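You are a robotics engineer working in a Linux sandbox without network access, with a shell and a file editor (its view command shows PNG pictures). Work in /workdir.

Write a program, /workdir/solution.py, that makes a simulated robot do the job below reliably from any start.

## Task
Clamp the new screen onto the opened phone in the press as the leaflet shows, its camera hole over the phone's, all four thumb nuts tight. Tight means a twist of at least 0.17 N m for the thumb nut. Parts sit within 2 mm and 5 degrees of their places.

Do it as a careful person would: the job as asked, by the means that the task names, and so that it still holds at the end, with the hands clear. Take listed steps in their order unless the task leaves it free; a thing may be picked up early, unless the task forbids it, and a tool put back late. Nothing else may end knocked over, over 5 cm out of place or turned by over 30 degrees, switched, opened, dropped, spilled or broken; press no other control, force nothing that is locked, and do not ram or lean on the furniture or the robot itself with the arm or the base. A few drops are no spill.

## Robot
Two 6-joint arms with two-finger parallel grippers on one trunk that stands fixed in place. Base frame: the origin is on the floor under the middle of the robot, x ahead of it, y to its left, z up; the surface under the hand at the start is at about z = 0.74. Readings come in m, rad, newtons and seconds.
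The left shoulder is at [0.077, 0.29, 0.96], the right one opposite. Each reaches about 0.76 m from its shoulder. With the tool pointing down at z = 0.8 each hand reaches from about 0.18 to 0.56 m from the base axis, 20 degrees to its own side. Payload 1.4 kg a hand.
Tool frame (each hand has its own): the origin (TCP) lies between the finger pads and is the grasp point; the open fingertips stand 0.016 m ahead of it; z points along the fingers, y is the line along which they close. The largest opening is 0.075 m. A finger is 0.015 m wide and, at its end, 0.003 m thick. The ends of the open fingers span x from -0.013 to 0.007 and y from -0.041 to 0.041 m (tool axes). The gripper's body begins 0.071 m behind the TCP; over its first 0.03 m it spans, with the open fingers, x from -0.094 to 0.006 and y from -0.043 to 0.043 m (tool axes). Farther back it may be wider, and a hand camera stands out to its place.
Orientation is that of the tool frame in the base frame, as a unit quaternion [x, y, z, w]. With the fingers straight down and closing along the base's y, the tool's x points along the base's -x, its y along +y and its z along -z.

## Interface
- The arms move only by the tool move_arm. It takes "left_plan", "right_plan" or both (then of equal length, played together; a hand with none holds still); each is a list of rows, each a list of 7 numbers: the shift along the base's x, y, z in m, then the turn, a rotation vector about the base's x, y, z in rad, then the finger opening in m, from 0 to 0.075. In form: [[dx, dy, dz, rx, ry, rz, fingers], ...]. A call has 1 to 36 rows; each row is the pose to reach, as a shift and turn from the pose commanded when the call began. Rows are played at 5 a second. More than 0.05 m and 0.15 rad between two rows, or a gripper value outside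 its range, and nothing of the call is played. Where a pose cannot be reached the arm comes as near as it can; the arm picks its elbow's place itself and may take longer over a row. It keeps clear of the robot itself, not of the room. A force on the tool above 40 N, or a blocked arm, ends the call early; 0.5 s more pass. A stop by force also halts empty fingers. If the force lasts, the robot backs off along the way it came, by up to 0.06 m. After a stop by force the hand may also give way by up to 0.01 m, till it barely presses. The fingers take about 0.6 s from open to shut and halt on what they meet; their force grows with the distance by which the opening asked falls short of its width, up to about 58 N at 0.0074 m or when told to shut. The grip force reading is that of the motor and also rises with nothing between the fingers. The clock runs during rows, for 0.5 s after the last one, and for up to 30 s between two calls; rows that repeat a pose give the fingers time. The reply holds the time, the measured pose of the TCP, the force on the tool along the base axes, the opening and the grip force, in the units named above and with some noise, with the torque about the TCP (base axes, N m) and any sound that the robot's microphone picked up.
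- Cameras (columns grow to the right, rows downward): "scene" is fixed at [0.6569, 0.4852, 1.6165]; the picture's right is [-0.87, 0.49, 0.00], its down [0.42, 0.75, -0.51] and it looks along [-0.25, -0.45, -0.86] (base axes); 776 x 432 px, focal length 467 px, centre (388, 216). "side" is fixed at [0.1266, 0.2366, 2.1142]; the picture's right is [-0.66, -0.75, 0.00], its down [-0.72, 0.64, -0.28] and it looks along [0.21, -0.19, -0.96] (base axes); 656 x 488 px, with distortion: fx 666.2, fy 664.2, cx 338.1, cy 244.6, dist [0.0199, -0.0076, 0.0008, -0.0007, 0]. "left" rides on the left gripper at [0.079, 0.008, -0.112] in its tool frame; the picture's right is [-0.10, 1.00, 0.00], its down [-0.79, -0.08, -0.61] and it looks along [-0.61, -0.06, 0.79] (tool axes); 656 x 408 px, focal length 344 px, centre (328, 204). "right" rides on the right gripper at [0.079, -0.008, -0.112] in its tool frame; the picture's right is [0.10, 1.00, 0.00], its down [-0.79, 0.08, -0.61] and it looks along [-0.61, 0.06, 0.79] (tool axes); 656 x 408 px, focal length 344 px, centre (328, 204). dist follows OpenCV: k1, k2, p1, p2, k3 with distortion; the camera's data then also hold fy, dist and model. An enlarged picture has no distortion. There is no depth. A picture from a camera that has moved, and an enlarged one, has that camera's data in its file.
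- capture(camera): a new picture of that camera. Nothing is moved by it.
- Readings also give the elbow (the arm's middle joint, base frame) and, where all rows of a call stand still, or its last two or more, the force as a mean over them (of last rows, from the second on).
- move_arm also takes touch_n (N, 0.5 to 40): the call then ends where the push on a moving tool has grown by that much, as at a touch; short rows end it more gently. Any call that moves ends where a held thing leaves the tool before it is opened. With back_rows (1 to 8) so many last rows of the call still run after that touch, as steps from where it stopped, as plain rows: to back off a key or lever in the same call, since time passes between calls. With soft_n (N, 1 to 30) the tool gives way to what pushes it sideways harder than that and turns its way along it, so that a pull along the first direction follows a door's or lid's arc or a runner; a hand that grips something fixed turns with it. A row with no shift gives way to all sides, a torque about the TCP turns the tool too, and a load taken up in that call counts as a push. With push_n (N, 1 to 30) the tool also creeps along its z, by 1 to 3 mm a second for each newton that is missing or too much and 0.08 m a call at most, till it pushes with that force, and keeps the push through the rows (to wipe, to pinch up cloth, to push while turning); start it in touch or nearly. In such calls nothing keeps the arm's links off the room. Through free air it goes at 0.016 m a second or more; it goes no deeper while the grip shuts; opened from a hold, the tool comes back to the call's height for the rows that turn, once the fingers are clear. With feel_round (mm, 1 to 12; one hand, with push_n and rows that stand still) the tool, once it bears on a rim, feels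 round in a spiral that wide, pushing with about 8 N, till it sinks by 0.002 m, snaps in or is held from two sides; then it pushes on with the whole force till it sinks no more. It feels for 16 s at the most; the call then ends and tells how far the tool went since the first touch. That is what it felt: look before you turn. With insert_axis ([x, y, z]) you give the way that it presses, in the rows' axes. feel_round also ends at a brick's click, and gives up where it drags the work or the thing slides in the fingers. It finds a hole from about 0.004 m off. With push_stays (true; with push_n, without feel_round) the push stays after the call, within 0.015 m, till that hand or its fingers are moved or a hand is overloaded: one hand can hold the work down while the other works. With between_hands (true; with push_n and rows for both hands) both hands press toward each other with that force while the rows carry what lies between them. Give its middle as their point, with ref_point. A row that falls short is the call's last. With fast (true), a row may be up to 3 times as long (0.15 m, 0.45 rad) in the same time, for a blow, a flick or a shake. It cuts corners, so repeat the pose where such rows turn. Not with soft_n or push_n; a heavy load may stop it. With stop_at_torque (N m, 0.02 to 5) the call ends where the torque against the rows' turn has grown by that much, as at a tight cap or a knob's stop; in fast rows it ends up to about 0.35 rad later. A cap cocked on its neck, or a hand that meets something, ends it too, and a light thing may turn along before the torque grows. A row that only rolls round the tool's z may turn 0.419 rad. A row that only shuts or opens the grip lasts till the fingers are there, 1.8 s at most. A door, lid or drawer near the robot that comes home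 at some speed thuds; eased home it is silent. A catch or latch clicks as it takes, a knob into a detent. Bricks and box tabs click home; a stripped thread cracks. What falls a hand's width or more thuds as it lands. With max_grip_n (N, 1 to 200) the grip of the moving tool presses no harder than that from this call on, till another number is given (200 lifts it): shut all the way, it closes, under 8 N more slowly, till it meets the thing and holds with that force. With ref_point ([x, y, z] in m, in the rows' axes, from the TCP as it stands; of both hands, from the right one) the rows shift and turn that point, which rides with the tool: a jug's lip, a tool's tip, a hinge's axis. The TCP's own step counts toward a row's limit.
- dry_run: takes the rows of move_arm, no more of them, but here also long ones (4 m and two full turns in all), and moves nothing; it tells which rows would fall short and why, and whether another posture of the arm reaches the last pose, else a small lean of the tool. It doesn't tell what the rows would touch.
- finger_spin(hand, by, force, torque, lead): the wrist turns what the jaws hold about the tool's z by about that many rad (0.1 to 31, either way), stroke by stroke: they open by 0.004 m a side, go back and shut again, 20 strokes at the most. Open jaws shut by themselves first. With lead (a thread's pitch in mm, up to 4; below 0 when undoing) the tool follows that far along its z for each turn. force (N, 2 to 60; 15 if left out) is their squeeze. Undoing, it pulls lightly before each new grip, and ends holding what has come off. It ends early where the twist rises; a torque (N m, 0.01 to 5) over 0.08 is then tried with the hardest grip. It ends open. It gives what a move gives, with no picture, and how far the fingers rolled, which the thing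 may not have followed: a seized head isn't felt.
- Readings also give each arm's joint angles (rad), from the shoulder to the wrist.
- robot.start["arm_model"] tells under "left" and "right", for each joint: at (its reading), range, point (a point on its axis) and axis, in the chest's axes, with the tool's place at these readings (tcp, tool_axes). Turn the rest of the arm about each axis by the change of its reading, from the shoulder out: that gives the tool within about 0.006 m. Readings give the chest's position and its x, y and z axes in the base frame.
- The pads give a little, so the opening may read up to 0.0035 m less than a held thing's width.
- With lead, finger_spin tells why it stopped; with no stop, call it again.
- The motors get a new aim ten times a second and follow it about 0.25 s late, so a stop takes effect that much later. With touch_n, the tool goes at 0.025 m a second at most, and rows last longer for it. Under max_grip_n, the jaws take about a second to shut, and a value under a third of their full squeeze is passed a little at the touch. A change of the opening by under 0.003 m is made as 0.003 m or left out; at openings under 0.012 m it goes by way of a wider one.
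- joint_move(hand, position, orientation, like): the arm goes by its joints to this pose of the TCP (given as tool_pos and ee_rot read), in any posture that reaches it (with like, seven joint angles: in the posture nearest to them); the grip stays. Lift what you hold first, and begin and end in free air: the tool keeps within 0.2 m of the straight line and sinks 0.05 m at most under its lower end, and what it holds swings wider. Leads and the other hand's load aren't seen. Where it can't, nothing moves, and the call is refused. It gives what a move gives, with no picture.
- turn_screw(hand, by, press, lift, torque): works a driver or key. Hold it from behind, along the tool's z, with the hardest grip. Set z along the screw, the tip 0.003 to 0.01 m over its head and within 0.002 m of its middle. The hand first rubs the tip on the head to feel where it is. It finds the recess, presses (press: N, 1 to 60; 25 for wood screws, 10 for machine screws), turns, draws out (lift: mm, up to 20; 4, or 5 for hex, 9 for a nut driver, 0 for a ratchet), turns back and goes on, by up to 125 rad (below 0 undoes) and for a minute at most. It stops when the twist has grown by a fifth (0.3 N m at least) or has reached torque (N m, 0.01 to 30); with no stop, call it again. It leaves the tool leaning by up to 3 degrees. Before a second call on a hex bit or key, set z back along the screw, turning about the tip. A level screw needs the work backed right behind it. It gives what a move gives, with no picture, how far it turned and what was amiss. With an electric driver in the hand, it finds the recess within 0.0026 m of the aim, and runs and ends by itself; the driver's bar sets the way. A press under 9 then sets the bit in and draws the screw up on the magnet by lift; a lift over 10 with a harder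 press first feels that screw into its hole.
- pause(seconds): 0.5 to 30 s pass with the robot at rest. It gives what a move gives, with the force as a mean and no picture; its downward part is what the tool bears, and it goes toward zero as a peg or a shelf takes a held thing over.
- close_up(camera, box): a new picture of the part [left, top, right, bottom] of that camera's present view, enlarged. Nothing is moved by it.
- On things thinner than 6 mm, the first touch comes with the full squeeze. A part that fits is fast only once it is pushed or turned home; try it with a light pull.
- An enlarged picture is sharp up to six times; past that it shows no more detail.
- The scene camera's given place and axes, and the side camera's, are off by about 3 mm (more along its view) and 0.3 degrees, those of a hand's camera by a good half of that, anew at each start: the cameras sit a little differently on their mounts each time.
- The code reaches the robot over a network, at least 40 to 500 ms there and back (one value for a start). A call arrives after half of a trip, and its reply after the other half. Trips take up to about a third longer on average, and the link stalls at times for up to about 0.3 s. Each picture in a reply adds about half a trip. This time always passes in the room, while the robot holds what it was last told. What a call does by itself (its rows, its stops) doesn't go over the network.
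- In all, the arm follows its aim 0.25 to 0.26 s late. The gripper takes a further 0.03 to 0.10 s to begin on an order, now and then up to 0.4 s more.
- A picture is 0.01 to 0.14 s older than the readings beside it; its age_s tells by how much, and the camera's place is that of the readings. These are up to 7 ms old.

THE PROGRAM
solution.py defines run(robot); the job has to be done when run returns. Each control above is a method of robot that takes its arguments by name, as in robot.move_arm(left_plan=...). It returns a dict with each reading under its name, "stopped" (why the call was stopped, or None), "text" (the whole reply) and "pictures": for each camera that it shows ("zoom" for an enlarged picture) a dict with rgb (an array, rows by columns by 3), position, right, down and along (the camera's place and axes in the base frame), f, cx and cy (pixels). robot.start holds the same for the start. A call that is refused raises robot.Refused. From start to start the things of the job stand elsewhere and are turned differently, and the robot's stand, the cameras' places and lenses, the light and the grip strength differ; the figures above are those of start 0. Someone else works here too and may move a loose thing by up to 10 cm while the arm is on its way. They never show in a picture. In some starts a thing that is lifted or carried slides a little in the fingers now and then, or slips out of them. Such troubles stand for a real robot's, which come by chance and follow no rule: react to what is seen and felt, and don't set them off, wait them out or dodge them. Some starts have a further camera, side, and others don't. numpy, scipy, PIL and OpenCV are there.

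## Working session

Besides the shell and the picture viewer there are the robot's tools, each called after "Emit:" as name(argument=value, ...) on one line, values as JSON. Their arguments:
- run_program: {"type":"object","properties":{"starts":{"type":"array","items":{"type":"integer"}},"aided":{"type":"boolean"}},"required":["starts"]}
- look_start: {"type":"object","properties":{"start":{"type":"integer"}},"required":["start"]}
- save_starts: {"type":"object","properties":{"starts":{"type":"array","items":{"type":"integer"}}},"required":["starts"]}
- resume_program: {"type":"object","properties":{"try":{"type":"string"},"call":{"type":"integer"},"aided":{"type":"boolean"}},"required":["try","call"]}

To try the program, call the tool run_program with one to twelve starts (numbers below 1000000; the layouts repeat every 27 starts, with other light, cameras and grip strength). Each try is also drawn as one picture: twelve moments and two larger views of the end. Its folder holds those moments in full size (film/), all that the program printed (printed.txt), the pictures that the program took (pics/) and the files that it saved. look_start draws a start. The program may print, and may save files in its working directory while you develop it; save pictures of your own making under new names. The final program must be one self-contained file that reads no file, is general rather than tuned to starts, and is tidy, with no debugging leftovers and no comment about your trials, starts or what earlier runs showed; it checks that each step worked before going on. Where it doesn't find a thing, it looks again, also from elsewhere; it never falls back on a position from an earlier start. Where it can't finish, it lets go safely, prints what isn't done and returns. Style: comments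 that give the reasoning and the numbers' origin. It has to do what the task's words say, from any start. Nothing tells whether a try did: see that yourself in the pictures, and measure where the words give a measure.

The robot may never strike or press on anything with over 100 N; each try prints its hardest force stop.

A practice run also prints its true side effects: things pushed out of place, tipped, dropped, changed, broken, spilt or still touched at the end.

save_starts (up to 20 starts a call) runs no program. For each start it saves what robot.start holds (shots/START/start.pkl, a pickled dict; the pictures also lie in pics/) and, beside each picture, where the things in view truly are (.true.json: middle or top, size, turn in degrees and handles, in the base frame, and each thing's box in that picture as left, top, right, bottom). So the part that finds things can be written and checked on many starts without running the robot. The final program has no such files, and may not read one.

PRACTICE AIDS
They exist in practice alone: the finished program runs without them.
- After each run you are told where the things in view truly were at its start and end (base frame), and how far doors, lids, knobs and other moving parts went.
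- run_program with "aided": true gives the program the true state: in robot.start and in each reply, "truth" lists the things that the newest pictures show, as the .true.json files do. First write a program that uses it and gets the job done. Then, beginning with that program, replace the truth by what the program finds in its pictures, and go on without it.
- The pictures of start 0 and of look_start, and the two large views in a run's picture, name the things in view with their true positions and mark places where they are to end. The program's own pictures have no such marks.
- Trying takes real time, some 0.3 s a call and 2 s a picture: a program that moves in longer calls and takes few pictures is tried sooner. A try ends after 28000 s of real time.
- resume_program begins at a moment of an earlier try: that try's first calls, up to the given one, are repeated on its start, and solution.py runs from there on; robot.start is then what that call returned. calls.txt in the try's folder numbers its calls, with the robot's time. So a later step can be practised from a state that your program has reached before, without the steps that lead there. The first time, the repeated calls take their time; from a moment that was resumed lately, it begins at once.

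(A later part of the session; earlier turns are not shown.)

```bash
cd /workdir; cat src/d_*.py
```

```text
# ----------------------------------------------------------------------------------------------------- arms

# The links as robot.start["arm_model"] gives them.  The joints are counted here as: swing about the vertical,
# upper arm from the vertical, elbow, wrist pitch, wrist yaw, roll.
SHOULDER, SHOULDER_AHEAD = np.array([.06, .30, 0]), .02      # from the chest; the right one is mirrored
UPPER_ARM, FOREARM, FOREARM_BEND, WRIST = .264, np.hypot(.245, .06), np.arctan2(.06, .245), .074
HAND = np.array([.044, 0, .1663])                            # from the wrist's yaw axis to the TCP, tool axes
DOWN = np.diag([-1., 1, -1])                                 # fingers straight down, closing along y
# The joints' ranges.  The elbow is straight at 0.24 rad, but near there a millimetre of reach takes a large turn.
LOWEST = np.array([-1.5, -1.5, .50, -1.53, -1.53, -2.05])
HIGHEST = np.array([1.5, 2.0, 3.0, 1.53, 1.53, 2.05])
# A link stays behind its motor by the gear's play, and the motor behind its aim because of friction.  These are
# the lags that slow moves to and fro show in the readings and in the hand's pictures, in rad.
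PLAY = np.array([2.6, 1, 0, 0, .9, .5]) * 1e-3
LAG = np.array([4.7, 17.5, 8, 5.7, 7.5, 8]) * 1e-3 + PLAY
STIFFNESS = np.array([80, 80, 80, 10, 10, 10])               # N m per rad: a newton bends the arm by 3 to 6 mm
# Frequencies of waves from which any error can be built that changes smoothly over about 0.7 rad of the joints.
WAVES = np.random.default_rng(0).normal(size=(6, 24)) / .7
WIDE_OPEN = 75 * MM
FINGERTIP, HALF_TIP = 15 * MM, 6 * MM                        # the tip's flat end: how far ahead, half its width


def leaning(yaw, lean):
    """Tool axes with the fingers leaning from straight down toward the heading `yaw`."""
    return turn([0, 0, yaw]) @ turn([0, -lean, 0]) @ DOWN


def fingers(opening, cue=None):
    """The two fingers, each as its tip and its root, as measured in the hand cameras' pictures."""
    # Cross-sections: z, then x of the front and back edge, then the thickness at the front and back edge.
    sections = [(14.8, -5.7, 5.9, 2.2, 2.8), (-10, -25.6, 5.3, 3, 7.7), (-60, -66, 11, 6, 28)]
    return [Solid([(x, side * (opening / MM / 2 + y), z) for z, front, back, thin, thick in sections[k:k + 2]
                   for x, y in [(front, 0), (front, thin), (back, 0), (back, thick)]], cue=None if k else cue)
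            for side in (1, -1) for k in (0, 1)]


GRIPPER_BODY = [slab(106, 128, -100, -58, at=(-41, 0))]
HAND_CAMERA = [slab(32, 42, -136, -104, at=(85, 0))]
FINGER_SKIN, BODY_SKIN = skin(fingers(2 * MM), 4 * MM), skin(GRIPPER_BODY + HAND_CAMERA, 9 * MM)


def hand_skin(opening):
    """Points all over the hand, in the tool's frame."""
    return np.vstack([FINGER_SKIN + np.sign(FINGER_SKIN) * [0, opening / 2 - MM, 0], BODY_SKIN])


class Arm:
    """One arm.  Poses that it is given are true ones; it learns from its camera how they differ from its readings."""

    def __init__(self, robot, hand):
        self.robot, self.hand, self.side = robot, hand, 1 if hand == 'left' else -1
        self.base = np.array(robot.start['chest position']) + SHOULDER * [1, self.side, 1]
        self.motors, self.slack = None, np.zeros(6)
        self.note(robot.start)
        self.aim, self.opening = self.read, WIDE_OPEN
        self.sag, self.yielding = np.zeros(6), np.zeros(6)
        self.given_lens = self.lens = self.read.inv() @ given_pose(robot.start['pictures'][hand])
        count = self.causes(self.read).shape[1]
        self.belief, self.doubt, self.latest = np.zeros(count), np.eye(count), np.zeros(6)
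        self.load = self.grip = None        # the thing in the fingers, and its pose in the tool's frame

    def note(self, reply):
        """Takes in the readings; the pose is corrected for the play, which follows from how the motors moved."""
        told = Pose(reply[self.hand + '_tool_pos'], Rotation.from_quat(reply[self.hand + '_ee_rot']).as_matrix())
        before, self.motors = self.motors, self.joints(told)
        if before is not None:
            self.slack = np.clip(self.slack + before - self.motors, -PLAY, PLAY)
        self.read = told.moved(self.pose_at(self.motors + self.slack).minus(self.pose_at(self.motors)))
        self.width = reply[self.hand + '_gripper_width']
        self.force, self.torque = np.array(reply[self.hand + '_ft_force']), np.array(reply[self.hand + '_ft_torque'])

    # Kinematics, in terms of the readings.

    def joints(self, pose):
        """The joint angles for a tool pose or an array of them; what is too far off is drawn toward the shoulder."""
        x, y, z = np.moveaxis(pose.p - pose.R @ HAND - self.base, -1, 0)
        swing, axes = np.arctan2(y, x), pose.R @ DOWN
        ahead = np.cos(swing) * axes[..., 0, 2] + np.sin(swing) * axes[..., 1, 2]
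        across = np.cos(swing)[..., None] * axes[..., 1, :] - np.sin(swing)[..., None] * axes[..., 0, :]
        pitch = np.arctan2(ahead, axes[..., 2, 2])
        r, h = np.hypot(x, y) - SHOULDER_AHEAD + WRIST * np.sin(pitch), z + WRIST * np.cos(pitch)
        bend = np.arccos(np.clip((r * r + h * h - UPPER_ARM ** 2 - FOREARM ** 2) / (2 * UPPER_ARM * FOREARM), -1, .985))
        upper = np.arctan2(r, h) - np.arctan2(FOREARM * np.sin(bend), UPPER_ARM + FOREARM * np.cos(bend))
        return np.stack([swing, upper, bend + FOREARM_BEND, pitch + np.pi - upper - bend - FOREARM_BEND,
                         -np.arcsin(np.clip(across[..., 2], -1, 1)), np.arctan2(across[..., 0], across[..., 1])], -1)

    def pose_at(self, joints):
        swing, upper, elbow, wrist, yaw, roll = joints
        fore, pitch = upper + elbow - FOREARM_BEND, upper + elbow + wrist - np.pi
        r = SHOULDER_AHEAD + UPPER_ARM * np.sin(upper) + FOREARM * np.sin(fore) - WRIST * np.sin(pitch)
        h = UPPER_ARM * np.cos(upper) + FOREARM * np.cos(fore) - WRIST * np.cos(pitch)
        R = turn([0, 0, swing]) @ turn([0, pitch, 0]) @ turn([yaw, 0, 0]) @ turn([0, 0, roll]) @ DOWN
        return Pose(self.base + [r * np.cos(swing), r * np.sin(swing), h] + R @ HAND, R)

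    def strain(self, read):
        """How ill a pose suits fine work: near 0 with a bent elbow, 3 at the limit of reach, infinite beyond."""
        joints = self.joints(read)
        slack = np.minimum(joints - LOWEST, HIGHEST - joints).min(-1)
        return np.where(slack > 0, 2 * np.exp((LOWEST[2] - joints[..., 2]) / .25) + np.exp(-slack / .1), np.inf)

    # The difference between the true pose and the reading, learnt with a Kalman filter.

    def causes(self, read):
        """How unknowns of size one make up that difference at a reading.

        One part is fixed in the room (it includes the scene camera's error, up to 20 mm on the table), one turns
        with the tool, and one changes with the posture.  Together they are "some mm and 2 to 6 degrees"."""
        phases = self.joints(read) @ WAVES
        posture = np.r_[np.cos(phases), np.sin(phases)] / np.sqrt(len(phases))
        return np.hstack([spread(np.array([9, 9, 4]), 1.5), spread(3, 1.8, read.R), np.kron(posture, spread(3.5, 1))])

    def learn(self, true, covariance):
        """Takes in a sighting of the true pose.  What it leaves unexplained (play, load) holds till the next long move."""
        causes, error = self.causes(self.read), true.minus(self.read)
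        noise = 4 * covariance + spread(1.2, .3) ** 2
        gain = np.linalg.solve(causes @ self.doubt @ causes.T + noise, causes @ self.doubt).T
        self.belief = self.belief + gain @ (error - causes @ self.belief)
        self.doubt = self.doubt - gain @ causes @ self.doubt
        self.latest = error - causes @ self.belief

    @property
    def pose(self):
        return self.read.moved(self.causes(self.read) @ self.belief + self.latest)

    def reading_for(self, pose):
        read = pose
        for _ in range(2):
            read = pose.moved(-self.causes(read) @ self.belief - self.latest)
        return read

    # Motion.

    def play(self, aims, **options):
        """Plays aims (in terms of the readings) as rows, in as many calls as that takes."""
        steps = []
        for before, aim in zip([self.aim] + aims, aims):
            change = aim.minus(before)          # a row may go 0.05 m and 0.15 rad
            count = int(max(np.linalg.norm(change[:3]) / .049, np.linalg.norm(change[3:]) / .147)) + 1
            steps += [before.moved(change * (k + 1) / count) for k in range(count)]
        for k in range(0, len(steps), 36):
            rows = [[*map(float, aim.minus(self.aim)), float(self.opening)] for aim in steps[k:k + 36]]
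            reply = self.robot.move_arm(**{self.hand + '_plan': rows}, **options)
            self.note(reply)
            self.aim = steps[k + len(rows) - 1]
            if reply['stopped']:
                self.aim = self.read            # after a stop the robot holds the pose that it got to
                raise Trouble(f'the {self.hand} arm stopped: {reply["stopped"]}')

    def slopes(self, joints):
        """How the tool's pose changes with each joint."""
        pose = self.pose_at(joints)
        return np.array([self.pose_at(joints + nudge).minus(pose) / 1e-5 for nudge in 1e-5 * np.eye(6)])

    def steer(self, targets, push=None, learning=.4):
        """Takes the joints through the targets, with each aim ahead of its target by the joint's lag.

        For a `push` (a force at the TCP) the aims go farther, by as much as the joints will yield to it.
        In free air, what remains of a joint's miss is sag, and `learning` of it is made up for from then on."""
        before = self.yielding * (push is not None)
        self.yielding = np.zeros(6) if push is None else self.slopes(targets[-1])[:, :3] @ push / STIFFNESS
        path = np.array([self.joints(self.read)] + targets) + np.linspace(before, self.yielding, len(targets) + 1)
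        ways = np.tanh(np.diff(path, axis=0) / .0015)
        self.play([self.pose_at(joints) for joints in path[1:] + LAG * ways + self.sag])
        if push is None:
            miss, stuck = targets[-1] - self.joints(self.read), LAG * (1 - abs(ways[-1]))
            self.sag = self.sag + learning * (miss - np.clip(miss, -stuck, stuck))

    def line(self, start, end, step):
        """Poses from `start` to `end`, about `step` apart at the most and closer near the ends.

        They go round the shoulder, and heading and tilt change separately, so that a held part stays level."""
        def parts(pose):
            x, y, z = pose.p - self.base
            swing, heading = np.arctan2(y, x), np.arctan2(-pose.R[0, 1], pose.R[1, 1])
            tilt = unturn(turn([0, 0, -heading]) @ pose.R @ DOWN)
            return np.r_[swing, np.hypot(x, y), z, wrap(heading - swing), tilt]

        def whole(swing, radius, z, heading, *tilt):
            return Pose(self.base + [radius * np.cos(swing), radius * np.sin(swing), z],
                        turn([0, 0, swing + heading]) @ turn(tilt) @ DOWN)

        first, change = parts(start), parts(end) - parts(start)
        # A turn counts as the way of a point 0.2 m from its axis.
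        count = int(1.3 * max(np.linalg.norm(end.p - start.p), .2 * np.linalg.norm(change[3:])) / step) + 1
        shares = np.arange(1, count + 1) / count
        return [whole(*first + change * share) for share in shares - np.sin(2 * np.pi * shares) / 18]

    def move(self, *poses, step=.03, push=None):
        reads = [self.read] + [self.reading_for(pose) for pose in poses]
        self.steer([np.clip(self.joints(read), LOWEST - .1, HIGHEST)
                    for start, end in zip(reads, reads[1:]) for read in self.line(start, end, step)], push)

    def settle(self, pose, within, rise=.7):
        """Corrects the pose till the reading is `within` that distance; an error in height counts `rise` times.

        Each correction scatters by up to a millimetre, so this is repeated till one is good enough."""
        goal, weights, sag = self.reading_for(pose), np.array([1, 1, rise, .06, .06, .1]), self.sag
        for _ in range(8):
            miss, joints = weights * goal.minus(self.read), self.joints(self.read)
            if np.linalg.norm(miss) < within:
                break
            # Small corrections go to the wrist: the swing has play, and shoulder and elbow stick most.
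            slopes, reluctance = weights * self.slopes(joints), np.diag([.04, .06, .06, .02, .01, .01]) ** 2
            self.steer([joints + np.linalg.solve(slopes @ slopes.T + reluctance, slopes @ miss)], learning=.6)
        self.sag = sag + .3 * (self.sag - sag)          # most of what was made up for here was scatter

    def touch_down(self, pose):
        """Lowers the tool to a pose where it meets something, and presses lightly.  True if it got there."""
        self.move(pose, step=.004, push=np.zeros(3))
        for force in (1.5, 3):
            self.move(pose, push=np.array([0, 0, -force]))
            if self.pose.p[2] < pose.p[2] + 1 * MM:
                break
        return self.pose.p[2] < pose.p[2] + 2 * MM

    def set_fingers(self, opening, force=None):
        self.opening = min(opening, WIDE_OPEN)
        self.play([self.aim] * 3, **({'max_grip_n': force} if force else {}))

    @property
    def rest(self):
        """The arm folded away to its own side, where it hides nothing from a camera above the table."""
        heading = self.side * 45 * DEG
        return Pose([*self.base[:2] + .19 * np.array([np.cos(heading), np.sin(heading)]), TABLE + .16], leaning(heading, 0))
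```

```bash
cd /workdir; cat src/e_*.py
```

```text
# ------------------------------------------------------------------------------------------------ the bench

# The turn after which each thing looks the same (0: any turn).
PERIOD = {'bed': np.pi, 'pad': np.pi, 'plate': np.pi, 'phone': 2 * np.pi, 'screen': 2 * np.pi, 'nut': 0,
          'parts tray': np.pi, 'phone tray': 2 * np.pi}
WORK_AREA = (.20, -.55), (.74, .55)       # the part of the table that the arms can work on
SEEN = .40                                # the share of an outline that has to show; chance gives under 0.3


class Thing(Body):
    def __init__(self, kind, pose):
        super().__init__(MODELS[kind], pose)
        self.kind, self.seat = kind, pose if kind == 'bed' else None      # the seat is its pose once it is in the press
        self.low = np.min([solid.low for solid in self.solids], 0)
        self.high = np.max([solid.high for solid in self.solids], 0)

    def loosen(self, shift, angle):
        """Lets fit() move the thing that far (mm, degrees) on its support."""
        if self.kind == 'bed':              # it is fixed to the table, and all else is measured from it
            return self.expect(self.pose)
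        if self.seat:                   # guides and studs hold it at its seat
            return self.expect(self.seat, spread(np.array([.4, .4, .2]), np.array([.1, .1, .2])))
        # Trays and nuts stand flat; the flat parts may lie on an edge or on each other.
        rise, tilt = (.3, .1) if self.kind in ('nut', 'parts tray', 'phone tray') else (.7 * shift, angle)
        yaw = .01 if self.kind == 'nut' else angle
        self.expect(self.pose, spread(np.array([shift, shift, rise]), np.array([tilt, tilt, yaw])))


class Bench:
    """What is known of the things on the table, and the ways of looking at them."""

    def __init__(self, robot):
        self.robot, self.things = robot, []
        self.arms = [Arm(robot, 'left'), Arm(robot, 'right')]
        picture = robot.start['pictures']['scene']
        self.camera = Body([], given_pose(picture))
        self.overview = View(picture, self.camera)

    def all(self, kind):
        return [thing for thing in self.things if thing.kind == kind]

    def resting(self):
        return [thing for thing in self.things if all(thing is not arm.load for arm in self.arms)]

    def zoom(self, camera, view, points, margin, most):
        """A new picture of the part of a camera's view that holds the points, enlarged `most` times at the most."""
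        pixels = np.clip(view.project(points)[0], 0, view.size)
        half = view.size / 2 * np.clip(((np.ptp(pixels, axis=0) + 2 * margin) / view.size).max(), 1 / most, 1)
        middle = np.clip((pixels.min(0) + pixels.max(0)) / 2, half, view.size - half)
        box = [float(edge) for edge in (*(middle - half), *(middle + half))]
        return self.robot.close_up(camera=camera, box=box)['pictures']['zoom']

    # The scene camera.

    def enlarge(self, centre, radius):
        """An enlarged scene picture of what lies within `radius` of `centre`."""
        ring = np.array(centre) + radius * np.array([[np.cos(a), np.sin(a), 0] for a in np.arange(8) * np.pi / 4])
        return View(self.zoom('scene', self.overview, np.vstack([ring, ring + [0, 0, .03]]), 0, 6), self.camera)

    def floor(self, point):
        """The height of the mat or the tray's floor at a point."""
        inside = any(tray.solids[0].distance(tray.pose.inv()([[*point[:2], TABLE + 5 * MM]]))[0] < 0
                     for tray in self.all('parts tray') + self.all('phone tray'))
        return TABLE + 4 * MM * inside

    def judge(self, view, kind, pose):
        """Fits a thing that may be at `pose`; returns how well it shows, and the thing."""
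        on_table = kind in ('bed', 'parts tray', 'phone tray')
        thing = Thing(kind, flat(*pose.p[:2], TABLE if on_table else self.floor(pose.p), pose.yaw))
        sight = pose.p - view.pose.p
        if kind == 'screen':                # it may lie on the phone or the rest, so its height is open
            thing.pose = pose
        thing.pose.p[:2] = pose.p[:2] + (thing.pose.p - pose.p)[2] * sight[:2] / sight[2]
        rise, tilt = (6, 4) if kind == 'screen' else (.2, .1) if on_table or kind == 'nut' else (1.5, 1)
        thing.expect(thing.pose, spread(np.array([4, 4, rise]), np.array([tilt, tilt, .01 if kind == 'nut' else 3])))
        pixel = np.linalg.norm(sight) / view.f
        others = [other for other in self.resting() if 'tray' not in other.kind]
        seek(view, thing, [thing], others, min(pixel / (1.2 * MM), 1), 60)
        return support(fit([view], [thing], others, (3, 1.5)), [thing]), thing

    def find(self, kind, count=1):
        """Searches the work area for things of a kind and adds them, checking each guess in an enlarged picture."""
        z = TABLE + {'screen': 11, 'bed': 0, 'parts tray': 0, 'phone tray': 0}.get(kind, 4) * MM
        radius = max(solid.radius for solid in MODELS[kind]) + .02
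        for guess in sweep(self.overview, MODELS[kind], *WORK_AREA, z, PERIOD[kind], count + 3):
            if len(self.all(kind)) < count and all(np.linalg.norm(guess.p - t.pose.p) > .02 for t in self.all(kind)):
                view = self.enlarge(guess.p, radius)
                turns = (0, np.pi) if PERIOD[kind] > np.pi else (0, np.pi / 2) if kind == 'parts tray' else (0,)
                shown, thing = max((self.judge(view, kind, guess @ flat(0, 0, 0, yaw)) for yaw in turns), key=lambda r: r[0])
                if shown > SEEN:
                    self.things.append(thing)
        return len(self.all(kind)) >= count

    def survey(self):
        self.overview = View(self.robot.capture(camera='scene')['pictures']['scene'], self.camera)
        self.things = []
        for kind in ('bed', 'parts tray', 'phone tray', 'screen', 'phone', 'pad', 'plate', 'nut'):
            self.find(kind, 4 if kind == 'nut' else 1)
        self.bed = self.all('bed')[0]
        self.bed.expect(flat(*self.bed.pose.p[:2], TABLE, wrap(self.bed.pose.yaw, np.pi)))

    # The hand cameras.

    def calibrate(self, arm):
        """Measures where the hand's camera sits, which is told only to 2 mm, from the fingertips in its picture."""
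        picture = self.robot.close_up(camera=arm.hand, box=[164, 90, 492, 294])['pictures']['zoom']
        camera = Body([], arm.given_lens, spread(2.5, .15))
        view, tips = View(picture, camera), Body(fingers(WIDE_OPEN, 'dark'), Pose())
        seek(view, camera, [tips], draws=60)
        shown = support(fit([view], [tips], (), (3, 1.5, 1.5), 2), [tips])
        if shown > SEEN:
            arm.lens = camera.pose
        return shown > SEEN

    def look(self, arm, target=None, focus=()):
        """Takes a picture from the hand and fits the held part, the hand itself and the things around it.

        The picture is enlarged on the things in `focus`.  The target is sought over a wider range than the
        others.  Returns how well each thing shows."""
        hand = Body([], arm.pose)
        if arm.load:
            arm.load.pose = hand.pose @ arm.grip
        if focus:
            whole = View(self.robot.start['pictures'][arm.hand], hand, arm.lens)
            points = np.vstack([thing.pose(solid.points) for thing in focus for solid in thing.solids])
            picture = self.zoom(arm.hand, whole, points, 45, 2)
        else:
            picture = self.robot.capture(camera=arm.hand)['pictures'][arm.hand]
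        view = View(picture, hand, arm.lens)
        scale = 200 / view.f                # searches run on pictures shrunk to a focal length of 200 px
        hiding, shown = [Rider(fingers(arm.width) + GRIPPER_BODY, hand)], {}
        if arm.load:
            # The fingers fix the part sideways; it can slide between them and pivot about their line.
            arm.load.expect(hand.pose @ arm.grip, spread(np.array([2.5, .6, 2.5]), np.array([1, 3, 1]), hand.pose.R))
            seek(view, arm.load, [arm.load], hiding, scale, 100)
            shown[arm.load] = support(fit([view], [arm.load], hiding, (3, 1.5, 1.5)), [arm.load])
            arm.grip = hand.pose.inv() @ arm.load.pose
            hiding.append(Rider(arm.load.solids, hand, arm.grip))
        causes = arm.causes(arm.read)
        doubt = np.linalg.cholesky(causes @ arm.doubt @ causes.T + spread(1.5, .4) ** 2)
        hand.expect(hand.pose, doubt)
        things = [thing for thing in self.resting() if np.linalg.norm(thing.pose.p - hand.pose.p) < .40]
        for thing in things:
            thing.loosen(1.5, .7)
        seek(view, hand, things, hiding, scale)
        if target:
            hand.doubt = None
            target.loosen(4, 2.5)
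            seek(view, target, [target], hiding + [thing for thing in things if thing is not target], scale, 100)
            hand.doubt = doubt
        outlines = fit([view], things, hiding, (4, 2, 1.5))
        shown.update({thing: support(outlines, [thing]) for thing in things})
        if max(shown[thing] for thing in things) > SEEN:
            arm.learn(hand.pose, hand.covariance)
        for thing in things:
            if shown[thing] < SEEN:
                thing.pose = thing.prior
        if arm.load:
            arm.load.pose = hand.pose @ arm.grip
        return shown
```

```bash
cd /workdir; cat src/f_*.py
```

```text
# -------------------------------------------------------------------------------------------------- planning

def grasp_pose(lean, along, tip):
    """The tool over a part: its fingertips `along` from the middle, their lowest corner `tip` above the underside."""
    return Pose([along - 10 * MM * np.sin(lean), 0, tip + FINGERTIP * np.cos(lean) + HALF_TIP * abs(np.sin(lean))],
                leaning(0, lean))


class Hold:
    """How a kind of part is taken by its sides (sizes in mm, force in N).

    The press is too far off for fingers that point straight down, so they lean, and keep that lean while they
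    hold the part.  Each grasp has a cost, since a strong lean gives a poor view and an end gives a poor hold."""

    def __init__(self, kind, width, height, tip, shifts, force):
        self.width, self.height, self.tip, self.force = width * MM, height * MM, tip * MM, force
        self.skin = skin([solid for solid in MODELS[kind] if solid.hard], 6 * MM)
        self.turns = [flat(0, 0, 0, yaw) for yaw in np.arange(0, 2 * np.pi - 1e-6, PERIOD[kind] or 15 * DEG)]
        choices = [(flip, lean, along) for flip in ((0, np.pi) if len(self.turns) == 1 else (0,))
                   for lean in range(0, 50, 4) for along in shifts]
        self.grasps = [flat(0, 0, 0, flip) @ grasp_pose(lean * DEG, along * MM, tip * MM) for flip, lean, along in choices]
        self.costs = np.array([(lean / 36) ** 4 + (along / 43) ** 2 for _, lean, along in choices])


SHIFTS = (-36, -24, -12, 0, 12, 24)
HOLDS = {'pad': Hold('pad', 59.6, 8, 0, SHIFTS, 25),
         'phone': Hold('phone', 59, 9, 0, SHIFTS, 30),
         'screen': Hold('screen', 59.9, 3, 0, SHIFTS, 30),
         'plate': Hold('plate', 13.7, 36, 18, (-12, 0), 40),
         'nut': Hold('nut', 23.6, 15, 2.5, (0,), 25)}
ROOMS = {2 * MM: 2.5, 5 * MM: .7, 8 * MM: .2, 12 * MM: 0}      # free space beside the fingers, and its cost
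REGRASP = 1.5                                                  # the cost of setting a part down on the way


def gap(points, things, limit=15 * MM):
    """How near the points come to the things, if nearer than `limit`."""
    least = limit
    for thing in things:
        local = thing.pose.inv()(points)
        local = local[((local > thing.low - limit) & (local < thing.high + limit)).all(1)]
        for solid in thing.solids if len(local) else ():
            near = local[((local > solid.low - least) & (local < solid.high + least)).all(1)]
            if solid.hard and len(near):
                least = min(least, solid.distance(near).min())
    return least


def room_at(tool, hold, others):
    """The free space beside each finger; none if the hand is in the way of something.

    The fingertips are meant to end on what the part lies on, so they are tried a little higher."""
    tool, free = tool.raised(2 * MM), 0
    if tool(BODY_SKIN)[:, 2].min() > TABLE + RIM + 5 * MM:
        for room in ROOMS:
            if gap(tool(hand_skin(hold.width + 2 * room)), [other for other in others if 'tray' not in other.kind], MM) <= 0:
                break
            free = room
    return free


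class Stop:
    """The best way for an arm to take or leave a part at `pose` with a grasp; alike turns of the part are tried."""

    def __init__(self, arm, hold, grasp, pose, others):
        self.cost = np.inf
        options = [(max(arm.strain(arm.reading_for((pose @ alike @ grasp).raised(lift))) for lift in (0, .03)), alike)
                   for alike in hold.turns]
        for strain, alike in sorted(options, key=lambda option: option[0]):
            if strain < self.cost:
                room = room_at(pose @ alike @ grasp, hold, others)
                if room and strain + ROOMS[room] < self.cost:
                    self.cost, self.alike, self.pose = strain + ROOMS[room], alike, pose @ alike
                    self.opening = hold.width + room        # half of the room inside the fingers, half outside


def plan(bench, thing, goal, obstacles, aside=False):
    """The first move of the cheapest way to bring a thing to `goal`: the arm, the grasp, and its two Stops.

    Where no arm can do it in one move, or the thing has to go `aside` first, the way leads over the free mat,
    which lies 0.13 to 0.38 m before the bed."""
    hold, others = HOLDS[thing.kind], [other for other in bench.things if other is not thing]
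    ways = [(arm, grasp) for arm in bench.arms for grasp in hold.grasps]
    starts = [Stop(arm, hold, grasp, thing.pose, others) for arm, grasp in ways]
    ends = [Stop(arm, hold, grasp, goal, obstacles) for arm, grasp in ways]
    own = np.tile(hold.costs, 2)
    start, end = (np.array([stop.cost for stop in stops]) for stops in (starts, ends))
    spots = [flat(bench.bed.pose.p[0] - back, y, TABLE, yaw) for back in (.20, .24, .28)
             for y in np.arange(-.30, .31, .06) for yaw in np.arange(0, PERIOD[thing.kind] or 1e-6, 20 * DEG)]
    lying = [[spot @ alike for alike in hold.turns] for spot in spots]
    p, R = np.array([[pose.p for pose in row] for row in lying]), np.array([[pose.R for pose in row] for row in lying])
    strains = np.array([arm.strain(Pose(p + R @ grasp.p, R @ grasp.R)).min(1) for arm, grasp in ways])
    strains[strains > 1] = np.inf           # there the readings' error is not yet known
    detour = np.array([np.linalg.norm(spot.p - thing.pose.p) + np.linalg.norm(spot.p - goal.p) for spot in spots])
    while True:
        # What it costs to finish from each spot: first in one move, then in one or two.
        rest = (strains + (own + end)[:, None]).min(0) + REGRASP + detour
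        rest = np.minimum(rest, (strains + (own + (strains + rest).min(1))[:, None]).min(0) + REGRASP + detour)
        totals = np.c_[strains + rest, end + (np.inf if aside else 0)] + (own + start)[:, None]
        way, spot = np.unravel_index(totals.argmin(), totals.shape)
        if totals[way, spot] == np.inf:
            raise Trouble(f'no arm can bring the {thing.kind} to its place')
        arm, grasp = ways[way]
        if spot == len(spots):
            return arm, grasp, starts[way], ends[way], True
        stop = Stop(arm, hold, grasp, spots[spot], others)
        if stop.cost < np.inf and gap(stop.pose(hold.skin), others, .03) > .025:
            return arm, grasp, starts[way], stop, False
        strains[:, spot] = np.inf
```

```bash
cd /workdir; cat src/g_*.py; cat dev/debug.py dev/x3.py dev/x6.py dev/build.sh
```

```text
# -------------------------------------------------------------------------------------------------- handling

GUIDE_TOP, STUD_TOP = 33.8 * MM, 58 * MM
LEVELS = {'pad': 14 * MM, 'phone': 22 * MM, 'screen': 31 * MM, 'plate': 34 * MM}     # undersides, in the leaflet's order
NUT_SET_ON, NUT_DOWN, PITCH = 52 * MM, 46 * MM, 1 * MM       # a nut's underside before and after its six turns
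NO_PUSH = np.zeros(3)


class Handler(Bench):
    """Takes parts and puts them down."""

    def travel(self, arm, goal):
        """Goes up, across and down to `goal`, no higher than needed: a part that slips out should not fall far."""
        points, start, things = hand_skin(arm.opening), arm.pose, self.resting()
        if arm.load:
            points = np.vstack([points, arm.grip(HOLDS[arm.load.kind].skin)])
        for z in TABLE + np.arange(.02, .2, .012):
            up, over = (pose.raised(max(z - pose.p[2], 0)) for pose in (start, goal))
            if all(pose(points)[:, 2].min() > TABLE + 15 * MM and gap(pose(points), things) > 14 * MM
                   for pose in [up] + arm.line(up, over, .015)):
                break
        if up.p[2] > start.p[2]:
            arm.move(up, step=.012)
        if np.linalg.norm(goal.p - start.p) > .1:
            arm.latest = np.zeros(6)
        arm.move(over)
        if over.p[2] > goal.p[2]:
            arm.move(goal, step=.012)

    def park(self, arm):
        if np.linalg.norm(arm.pose.p - arm.rest.p) > .05:
            self.travel(arm, arm.rest)

    def take_turn(self, arm):
        for other in self.arms:
            if other is not arm:
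                self.park(other)

    def see(self, arm, thing, zoom=True):
        """Looks from the hand, and makes sure that the thing and the held part show where they are expected."""
        wanted = [thing] + [arm.load] * bool(arm.load)
        shown = self.look(arm, None if thing.seat else thing, wanted if zoom else ())
        shown[self.bed] = max(shown.get(part, 0) for part in self.things if part.seat)
        for thing in wanted:
            if shown.get(thing, 0) < SEEN:
                raise Trouble(f'the {arm.hand} camera does not show the {thing.kind} where it was')

    def vantage(self, tool):
        """Back along the fingers from a tool pose: safe even if the hand is 20 mm off, and with a wide view."""
        pose = tool @ Pose([.015, 0, -.11])
        return pose.raised(max(TABLE + .12 - pose.p[2], 0))

    def pick(self, arm, thing, grasp, stop):
        hold = HOLDS[thing.kind]
        thing.pose, thing.seat = stop.pose, None
        self.take_turn(arm)
        arm.opening = min(stop.opening, WIDE_OPEN)
        self.travel(arm, self.vantage(thing.pose @ grasp))
        self.see(arm, thing, zoom=False)
        self.travel(arm, (thing.pose @ grasp).raised(hold.height - hold.tip + .02))
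        self.see(arm, thing)
        for _ in range(3):
            arm.move((thing.pose @ grasp).raised(hold.height - hold.tip + 4 * MM), step=.006)
            arm.settle((thing.pose @ grasp).raised(hold.height - hold.tip + 4 * MM), 1.2 * MM, rise=.4)
            self.see(arm, thing)
            if np.linalg.norm(arm.pose.minus(thing.pose @ grasp) * [.5, 1, 0, .03, .03, .03]) < 1.5 * MM:
                break
        tool = thing.pose @ grasp
        if hold.tip:
            arm.move(tool, step=.004)
            arm.settle(tool, 1.2 * MM, rise=1)
        else:
            trays = self.all('parts tray') + self.all('phone tray')
            if any(gap(tool.raised(3 * MM)(hand_skin(arm.opening + more * MM)), trays) <= 0 for more in (-6, 0, 6)):
                # A tray's rim is under a finger: the fingers go down to it, then closer to the part, then on.
                arm.move(tool.raised(max(TABLE + RIM - 1.5 * MM - thing.pose.p[2], 0)), step=.004, push=NO_PUSH)
                arm.set_fingers(hold.width + 2 * MM)
            arm.touch_down(tool)
        arm.set_fingers(0, hold.force)
        log('  closed', mm([arm.width]), d6(arm.pose.minus(tool)), arm.force)
        if not -4.5 * MM < arm.width - hold.width < 1.5 * MM:
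            raise Trouble(f'the fingers did not close on the {thing.kind}')
        arm.load, arm.grip = thing, grasp.inv()
        if thing.kind == 'pad':             # it is squeezed narrower, and would else seem farther from the camera
            thing.solids = pad(arm.width / MM + .5)
        arm.move(arm.pose.raised(.02), step=.005)
        if self.look(arm, focus=[thing])[thing] < SEEN:
            raise Trouble(f'the {thing.kind} does not show in the fingers')
        log('  grip', d6(arm.grip.inv().minus(grasp)))

    def release(self, arm, opening):
        thing = arm.load
        thing.pose = arm.pose @ arm.grip
        arm.set_fingers(opening)
        arm.load, thing.solids = None, MODELS[thing.kind]
        arm.move(arm.pose.raised(.025), step=.006)

    def put_down(self, arm, stop):
        thing = arm.load
        self.travel(arm, stop.pose.raised(.02) @ arm.grip.inv())
        self.look(arm)
        arm.touch_down(stop.pose @ arm.grip.inv())
        self.release(arm, stop.opening)
        thing.pose = flat(*thing.pose.p[:2], TABLE, thing.pose.yaw)

    def hover(self, arm, pose, within):
        """Brings the held part to a pose over the press, by sight."""
        for _ in range(3):
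            arm.move(pose @ arm.grip.inv(), step=.006)
            arm.settle(pose @ arm.grip.inv(), within)
            self.see(arm, self.bed)
            if np.linalg.norm(arm.load.pose.minus(pose) * [1, 1, .7, .03, .06, .06]) < 1.3 * within:
                break
        log('  hover', d6(arm.load.pose.minus(pose)))

    def slide_in(self, arm, goal):
        """Lays a flat part between the guides, which leave it less room than the arm can hit.

        So it goes in with one corner first and is slid against the guides, which then line it up."""
        side, level = arm.side, goal.p[2] - TABLE
        corner = self.bed.pose @ Pose([-63 * MM, side * 30 * MM, level])

        def tilted(ahead, inward, height, pitch, roll):
            shift = np.array([ahead * MM, -side * inward * MM, GUIDE_TOP - level + height * MM])
            return corner @ Pose(shift, turn([-side * roll * DEG, -pitch * DEG, 0])) @ corner.inv() @ goal

        deep, pitch, roll, down = (-2.8, 3, 6, -1.5) if arm.load.kind == 'screen' else (-7, 5, 10, 0)
        self.travel(arm, tilted(9, 5, 32, pitch, roll) @ arm.grip.inv())
        self.see(arm, self.bed)
        self.hover(arm, tilted(9, 5, 4, pitch, roll), 1.3 * MM)
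        for way, push in [((3, 5, deep, pitch, roll), (0, 0, 0)),
                          ((0, 5, deep, pitch, roll), (-1.5, 0, down)),
                          ((0, 4, deep, 0, roll), (-1.2, 0, down)),
                          ((0, 0, deep, 0, roll), (-.6, 1.5, down)),
                          ((0, 0, deep, 0, 0), (-.4, 1.2, down))]:
            arm.move(tilted(*way) @ arm.grip.inv(), step=.005, push=np.array(push) * [1, side, 1])
            self.see(arm, self.bed)

    def thread_on(self, arm, goal):
        """Lowers the plate or a nut over the studs."""
        clear = TABLE + STUD_TOP - goal.p[2] - (4 * MM if arm.load.kind == 'plate' else 0)
        self.travel(arm, goal.raised(clear + .02) @ arm.grip.inv())
        self.see(arm, self.bed)
        for _ in range(5):
            self.hover(arm, goal.raised(clear + 3 * MM), .8 * MM)
            arm.touch_down(goal.raised(clear - 5 * MM) @ arm.grip.inv())
            self.see(arm, self.bed)
            log('  on?', d6(arm.load.pose.minus(goal.raised(clear))), arm.force)
            if arm.load.pose.p[2] < goal.p[2] + clear - 3 * MM:
                break

    def insert(self, arm, stop):
        thing = arm.load
        for _ in range(3):
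            (self.thread_on if thing.kind in ('plate', 'nut') else self.slide_in)(arm, stop.pose)
            arm.touch_down(stop.pose @ arm.grip.inv())
            self.see(arm, self.bed)
            log('  end', d6(thing.pose.minus(stop.pose)), arm.force)
            if abs(thing.pose.p[2] - stop.pose.p[2]) < 2 * MM:
                break
        self.release(arm, stop.opening)
        thing.pose = stop.pose
        self.see(arm, thing)
        log('  placed', d6(thing.pose.minus(stop.pose)))
        thing.pose = thing.seat = stop.pose

    def bring(self, thing, goal, aside=False):
        while True:
            others = [other for other in self.things if other is not thing]
            arm, grasp, start, end, final = plan(self, thing, goal, others, aside)
            log('plan', thing.kind, describe((arm, grasp, start, end, final)))
            self.pick(arm, thing, grasp, start)
            if final:
                return self.insert(arm, end)
            self.put_down(arm, end)
            if aside:
                return

    def prepare(self):
        for arm in self.arms:
            self.park(arm)
        self.survey()
        for arm in self.arms:
            self.calibrate(arm)
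            self.take_turn(arm)
            hold = HOLDS['pad']
            over = self.bed.pose.raised(.045)
            grasp = min(zip(hold.grasps, hold.costs), key=lambda way: way[1] + arm.strain(over @ way[0]))[0]
            self.travel(arm, self.vantage(over @ grasp))
            self.see(arm, self.bed, zoom=False)
            self.travel(arm, over.raised(.03) @ grasp)
            self.see(arm, self.bed)

# ======== development hooks ========
import time as _time, os as _os
_T0=_time.time(); _count=[0]; _robot=[None]; _truth=[[]]; _clock=[0]
SAVE=True; LOOKLOG=[True]
def log(*a): print('[%4.0f|%3d|%4.0fs]'%(_time.time()-_T0,_count[0],_clock[0]),*a,flush=True)
class Spy:
    def __init__(s,r): s._r=r; s.start=r.start; s.Refused=r.Refused
    def __getattr__(s,n):
        f=getattr(s._r,n)
        def g(**k):
            _count[0]+=1; rep=f(**k)
            if 'truth' in rep and rep['truth']: _truth[0]=rep['truth']
            _clock[0]=rep.get('time_s',_clock[0])
            if n=='move_arm':
                extra=[l for l in rep['text'].split('\n') if l.strip() and not l.startswith(('left_','right_','chest','time_s')) and 'joints allow' not in l]
                if rep['stopped'] or any(w in ' '.join(extra) for w in('sound','reach','short','heard')): log('   reply:',rep['stopped'],extra)
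            return rep
        return g
_last=[None]
_fit=fit
def fit(views,bodies,hiding=(),widths=(6,3,1.5),spacing=4.0):
    o=_fit(views,bodies,hiding,widths,spacing)
    if spacing<=4: _last.append(o); del _last[:-3]
    return o
def _save(name,outs):
    if not SAVE: return
    im=outs[0].view.rgb[...,::-1].astype(np.uint8).copy()
    for o in outs:
        gap,like=o.match(2); px=o.view.project(o.points())[0]
        for p,l in zip(px,like): cv2.circle(im,tuple(int(v) for v in np.round(p*16)),14,(0,int(255*min(1,1.5*l)),int(255*max(0,1-1.5*l))),-1,cv2.LINE_AA,4)
    cv2.imwrite('v%03d_%s.jpg'%(_count[0],name),im)
def mm(v): return '('+' '.join('%.1f'%(x*1000) for x in v)+')'
def dg(v): return '('+' '.join('%.1f'%(x/DEG) for x in v)+')'
def d6(v): return mm(v[:3])+dg(v[3:])
def pp(P): return mm(P.p-[0,0,TABLE])+'y%.1f t%.1f'%(P.yaw/DEG,P.tilt/DEG)
_judge=Bench.judge
def judge(s,view,kind,pose):
    r=_judge(s,view,kind,pose); (r[0]<.5 and 'tray' not in kind) and log('judge',kind,'%.2f'%r[0],pp(r[1].pose)); _save('j_'+kind.replace(' ','')+'%.0f'%(100*r[0]),_last[-1]); return r
Bench.judge=judge
_cal=Bench.calibrate
def calibrate(s,arm):
    r=_cal(s,arm); log('calibrate',arm.hand,r,d6(arm.lens.minus(arm.given_lens))); _save('cal',_last[-1]); return r
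Bench.calibrate=calibrate
_look=Bench.look
def look(s,arm,*a,**k):
    before=arm.pose; r0=arm.read; g0=arm.grip; t=_time.time()
    r=_look(s,arm,*a,**k)
    outs=[o[0] for o in _last if o and o[0].view is _last[-1][0].view]
    if LOOKLOG[0]: log('look',arm.hand[0],'surp',d6(arm.pose.minus(before)),'err',d6(arm.pose.minus(arm.read)),' '.join('%s:%.2f'%(th.kind[:5],v) for th,v in r.items() if v>0),('grip '+d6(arm.grip.minus(g0)) if arm.load and g0 else ''),'%.1fs'%(_time.time()-t))
    _save('look',outs); return r
Bench.look=look
def tr(name): return [(t['centre'],t['yaw']+90,t['tilt'],t['foot_top_z']) for t in _truth[0] if name in t['name']]

np.set_printoptions(precision=1,suppress=True,linewidth=200)
def describe(r):
    arm,g,a,b,final=r; t=a.pose@g
    lean=np.arccos(-g.R[2,2]); al=(g.p[0]+10*MM*g.R[0,2])*np.sign(-g.R[0,0])
    return '%s lean %2.0f along %3.0f hd %4.0f c %.1f o%2.0f -> (%.2f %.2f %4.0f) c %.1f o%2.0f'%(arm.hand[0],lean/DEG,al/MM,np.arctan2(-t.R[0,1],t.R[1,1])/DEG,a.cost,a.opening/MM,*b.pose.p[:2],b.pose.yaw/DEG,b.cost,b.opening/MM)
import pickle as _pk
def dump(B,name):
    st=dict(things=[(t.kind,t.pose.p,t.pose.R,t.seat and (t.seat.p,t.seat.R)) for t in B.things],
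      arms=[{k:((v.p,v.R) if isinstance(v,Pose) else v) for k,v in a.__dict__.items() if k not in('robot','load','grip')} for a in B.arms],call=_count[0],pics={k:v for k,v in B.robot.start['pictures'].items()})
    _pk.dump(st,open('state_%s.pkl'%name,'wb')); log('DUMP',name)
def restore(robot,path,cls):
    st=_pk.load(open(path,'rb')); R=Spy(robot); R.start=dict(robot.start); R.start['pictures']=st['pics']
    for k,v in _pk.load(open('/workdir/shots/0/start.pkl','rb')).items(): R.start.setdefault(k,v)
    B=cls(R); _count[0]=st['call']
    for k,p,Rm,seat in st['things']:
        t=Thing(k,Pose(p,Rm)); t.seat=seat and Pose(*seat); B.things.append(t)
    B.bed=B.all('bed')[0]
    for a,d in zip(B.arms,st['arms']): a.__dict__.update({k:(Pose(*v) if isinstance(v,tuple) else v) for k,v in d.items()})
    return B
def run(robot):
    B=Handler(Spy(robot)); LOOKLOG[0]=False
    try:
        B.prepare()
        for kind in ('pad','phone','screen','plate'):
            S=B.all('screen')[0]
            if kind=='phone': B.bring(S,B.bed.pose.raised(.031),True)
            th=B.all(kind)[0]; B.bring(th,B.bed.pose.raised(LEVELS[kind])); dump(B,kind)
        for nut,at in zip(B.all('nut'),STUDS): B.bring(nut,B.bed.pose@Pose([at[0]*MM,at[1]*MM,NUT_SET_ON]))
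        dump(B,'nuts')
    except Trouble as e: log('TROUBLE',e)
def run(robot):
    B=restore(robot,'/workdir/runs/029_start5/state_screen.pkl',Handler); LOOKLOG[0]=False
    try:
        B.bring(B.all('plate')[0],B.bed.pose.raised(LEVELS['plate'])); dump(B,'plate')
        for nut,at in zip(B.all('nut'),STUDS): B.bring(nut,B.bed.pose@Pose([at[0]*MM,at[1]*MM,NUT_SET_ON]))
        dump(B,'nuts')
    except Trouble as e: log('TROUBLE',e)
#!/bin/bash
# build.sh [experiment.py]: with an argument, a development build with hooks
cd /workdir
if [ -z "$1" ]; then cat src/[a-z]_*.py > solution.py; else cat src/[a-z]_*.py dev/debug.py "$1" > solution.py; fi
python3 -m py_compile solution.py
```

```bash
cd /workdir; tail -60 runs/030_start5/printed.txt; tail -5 runs/030_start5/calls.txt; sed -n 195,206p runs/030_start5/calls.txt | cut -c1-200; ls runs/030_start5 | tail -40
```

```text
[ 197|150|   0s] plan plate r lean 36 along -12 hd   -3 c 0.0 o26 -> (0.55 0.04   -0) c 0.4 o26
[ 221|163| 210s]   closed (13.7) (2.0 0.6 0.5)(0.1 -0.6 -0.1) [ 0.6  0.8 -0.2]
[ 225|165| 212s]   grip (1.9 0.0 0.8)(0.2 -0.6 -0.0)
[ 263|191| 236s]   hover (-0.7 -0.7 -1.0)(-0.2 0.3 -0.0)
[ 268|194| 239s]   on? (-0.9 -0.9 -11.4)(-0.1 0.2 0.1) [ 0.4 -0.1 -1. ]
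[ 273|197| 242s]   end (0.0 -0.4 0.7)(-0.4 -0.9 -0.5) [-2.7 -2.4 -0.1]
[ 278|200| 245s]   placed (2.0 -0.7 1.1)(-0.5 -5.1 -0.6)
[ 278|200| 245s] DUMP plate
[ 279|200| 245s] plan nut l lean 40 along   0 hd  -45 c 0.7 o36 -> (0.60 0.09  -15) c 0.1 o36
[ 306|212| 269s]   closed (22.8) (-0.9 0.9 -1.0)(0.2 0.3 -0.1) [ 1.2 -2.   0.9]
[ 310|214| 271s]   grip (-1.7 0.1 -0.9)(0.1 -0.1 0.0)
[ 329|222| 282s]   hover (0.4 -0.1 -0.0)(-0.0 -0.2 -0.3)
[ 335|226| 285s]   on? (3.4 -1.0 -1.6)(-0.5 -1.0 -0.2) [ 0.7 -0.1  2.2]
[ 345|233| 291s]   hover (-0.4 0.6 -0.3)(-0.1 -0.3 0.1)
[ 353|237| 294s]   on? (1.4 -0.1 -0.5)(0.1 -0.3 -0.0) [-0.1 -0.1  5.9]
[ 363|244| 300s]   hover (0.0 0.2 0.9)(-0.2 -0.2 0.0)
[ 369|248| 303s]   on? (1.2 -0.1 -0.7)(-0.1 -0.3 0.0) [-1.   1.   4.4]
[ 375|253| 307s]   hover (-0.7 0.3 -0.2)(0.1 -0.1 -0.2)
[ 383|257| 311s]   on? (1.2 -0.1 -0.7)(0.0 -0.2 -0.1) [1.5 0.7 4.1]
[ 391|262| 315s]   hover (-0.9 0.3 -0.6)(0.1 0.1 -0.2)
[ 397|266| 318s]   on? (0.6 -0.2 -0.7)(0.0 -0.1 -0.0) [-1.7  0.1  6.9]
[ 402|270| 322s]   end (1.3 -0.5 5.3)(-0.3 -0.6 0.0) [-1.   0.2  5.9]
[ 412|278| 328s]   hover (0.2 0.3 0.3)(0.1 0.3 -0.1)
[ 419|282| 332s]   on? (4.5 -1.3 -2.1)(-0.5 -0.5 0.0) [0.4 0.3 3.2]
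[ 429|290| 338s]   hover (-0.2 0.4 -0.5)(0.1 -0.0 0.1)
[ 438|294| 341s]   on? (0.6 -0.1 -0.6)(-0.1 -0.5 0.1) [ 0.3 -0.8  5.2]
[ 444|297| 344s]   hover (-0.1 -0.0 0.3)(0.2 0.3 -0.1)
[ 451|301| 347s]   on? (1.4 -0.5 -0.7)(-0.2 -0.7 -0.2) [-3.7  0.   6.7]
[ 471|313| 357s]   hover (0.2 0.5 0.3)(0.2 -0.0 0.1)
[ 478|317| 360s]   on? (0.4 0.3 -0.6)(0.2 -0.2 0.0) [-2.   0.9  4.5]
[ 492|325| 367s]   hover (-0.0 0.5 -0.8)(0.2 0.1 0.1)
[ 498|329| 370s]   on? (1.7 -0.7 -0.6)(-0.2 -0.6 0.1) [-1.7  1.4  6.2]
[ 505|333| 374s]   end (1.1 -0.3 5.4)(-0.2 -0.6 0.1) [-2.1  1.5  5.8]
[ 519|344| 383s]   hover (0.7 -0.3 -0.2)(-0.1 -0.1 -0.0)
[ 526|348| 387s]   on? (1.5 -0.6 -0.6)(-0.2 -0.3 -0.0) [-3.8 -0.1  4. ]
[ 542|361| 398s]   hover (0.3 0.0 0.1)(-0.2 -0.0 -0.0)
[ 548|365| 401s]   on? (1.3 0.2 -0.6)(-0.0 -0.3 -0.0) [-1.7  1.   4.4]
[ 564|379| 412s]   hover (0.3 -0.1 1.0)(0.0 -0.1 -0.0)
[ 569|383| 416s]   on? (1.5 -0.7 -0.6)(-0.1 -0.4 -0.0) [-1.  -0.1  6.4]
[ 572|385| 417s]   hover (-0.7 -0.0 -1.1)(0.2 0.3 -0.0)
[ 577|389| 421s]   on? (1.7 -0.8 -0.6)(-0.3 -0.6 -0.0) [-2.4  0.8  3.6]
[ 597|406| 434s]   hover (-0.4 0.4 -0.3)(0.1 0.1 -0.1)
[ 603|410| 438s]   on? (1.5 -1.2 -0.6)(-0.4 -0.6 -0.1) [ 0.1 -0.5  3.6]
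[ 609|414| 441s]   end (1.1 -0.4 5.4)(-0.2 -0.4 0.0) [-1.1  0.6  5.7]
[ 614|417| 445s] TROUBLE the left camera does not show the nut where it was
413 441.0 s move_arm
414 441.1 s close_up
415 443.0 s move_arm
416 444.8 s move_arm
417 444.9 s close_up
195 240.6 s move_arm
196 241.5 s move_arm
197 241.6 s close_up
198 243.4 s move_arm
199 245.2 s move_arm
200 245.3 s close_up
201 252.4 s move_arm
202 258.5 s move_arm
203 258.6 s capture
204 260.5 s move_arm
205 260.6 s close_up
206 262.1 s move_arm
v242_look.jpg
v244_look.jpg
v248_look.jpg
v253_look.jpg
v257_look.jpg
v262_look.jpg
v266_look.jpg
v270_look.jpg
v273_look.jpg
v278_look.jpg
v282_look.jpg
v288_look.jpg
v290_look.jpg
v294_look.jpg
v297_look.jpg
v301_look.jpg
v310_look.jpg
v313_look.jpg
v317_look.jpg
v322_look.jpg
v325_look.jpg
v329_look.jpg
v333_look.jpg
v336_look.jpg
v344_look.jpg
v348_look.jpg
v358_look.jpg
v361_look.jpg
v365_look.jpg
v375_look.jpg
v379_look.jpg
v383_look.jpg
v385_look.jpg
v389_look.jpg
v397_look.jpg
v403_look.jpg
v406_look.jpg
v410_look.jpg
v414_look.jpg
v417_look.jpg
```

View /workdir/start0/pics/000_scene.png

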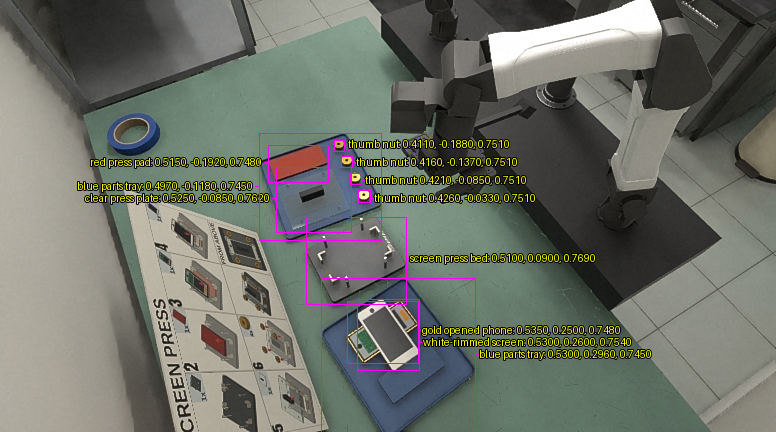

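```bash
cd /workdir; cat dev/v.py; ls runs/030_start5/pics | head -20; ls runs/030_start5/pics | wc -l; python3 dev/v.py 030 214 222 226 317
```

```text
import sys,glob,cv2,numpy as np
run=glob.glob('/workdir/runs/%s*'%sys.argv[1])[0]; f=sorted(glob.glob(run+'/v*.jpg'),key=lambda x:int(x.split('/v')[-1].split('_')[0]))
T=[]
for n in map(int,sys.argv[2:]):
    p=min(f,key=lambda x:abs(int(x.split('/v')[-1].split('_')[0])-n)); im=cv2.resize(cv2.imread(p),(656,408)); cv2.putText(im,p.split('/')[-1][:-4],(4,400),0,.5,(0,255,255),1); T.append(im)
if len(T)%2 and len(T)>1: T.append(T[0]*0)
cv2.imwrite('/workdir/dev/m.png',T[0] if len(T)==1 else np.vstack([np.hstack(T[i:i+2]) for i in range(0,len(T),2)]))
177_zoom.json
177_zoom.png
181_right.json
181_right.png
183_zoom.json
183_zoom.png
187_zoom.json
187_zoom.png
194_zoom.json
194_zoom.png
198_zoom.json
198_zoom.png
209_zoom.json
209_zoom.png
220_zoom.json
220_zoom.png
222_zoom.json
222_zoom.png
225_zoom.json
225_zoom.png
122
```

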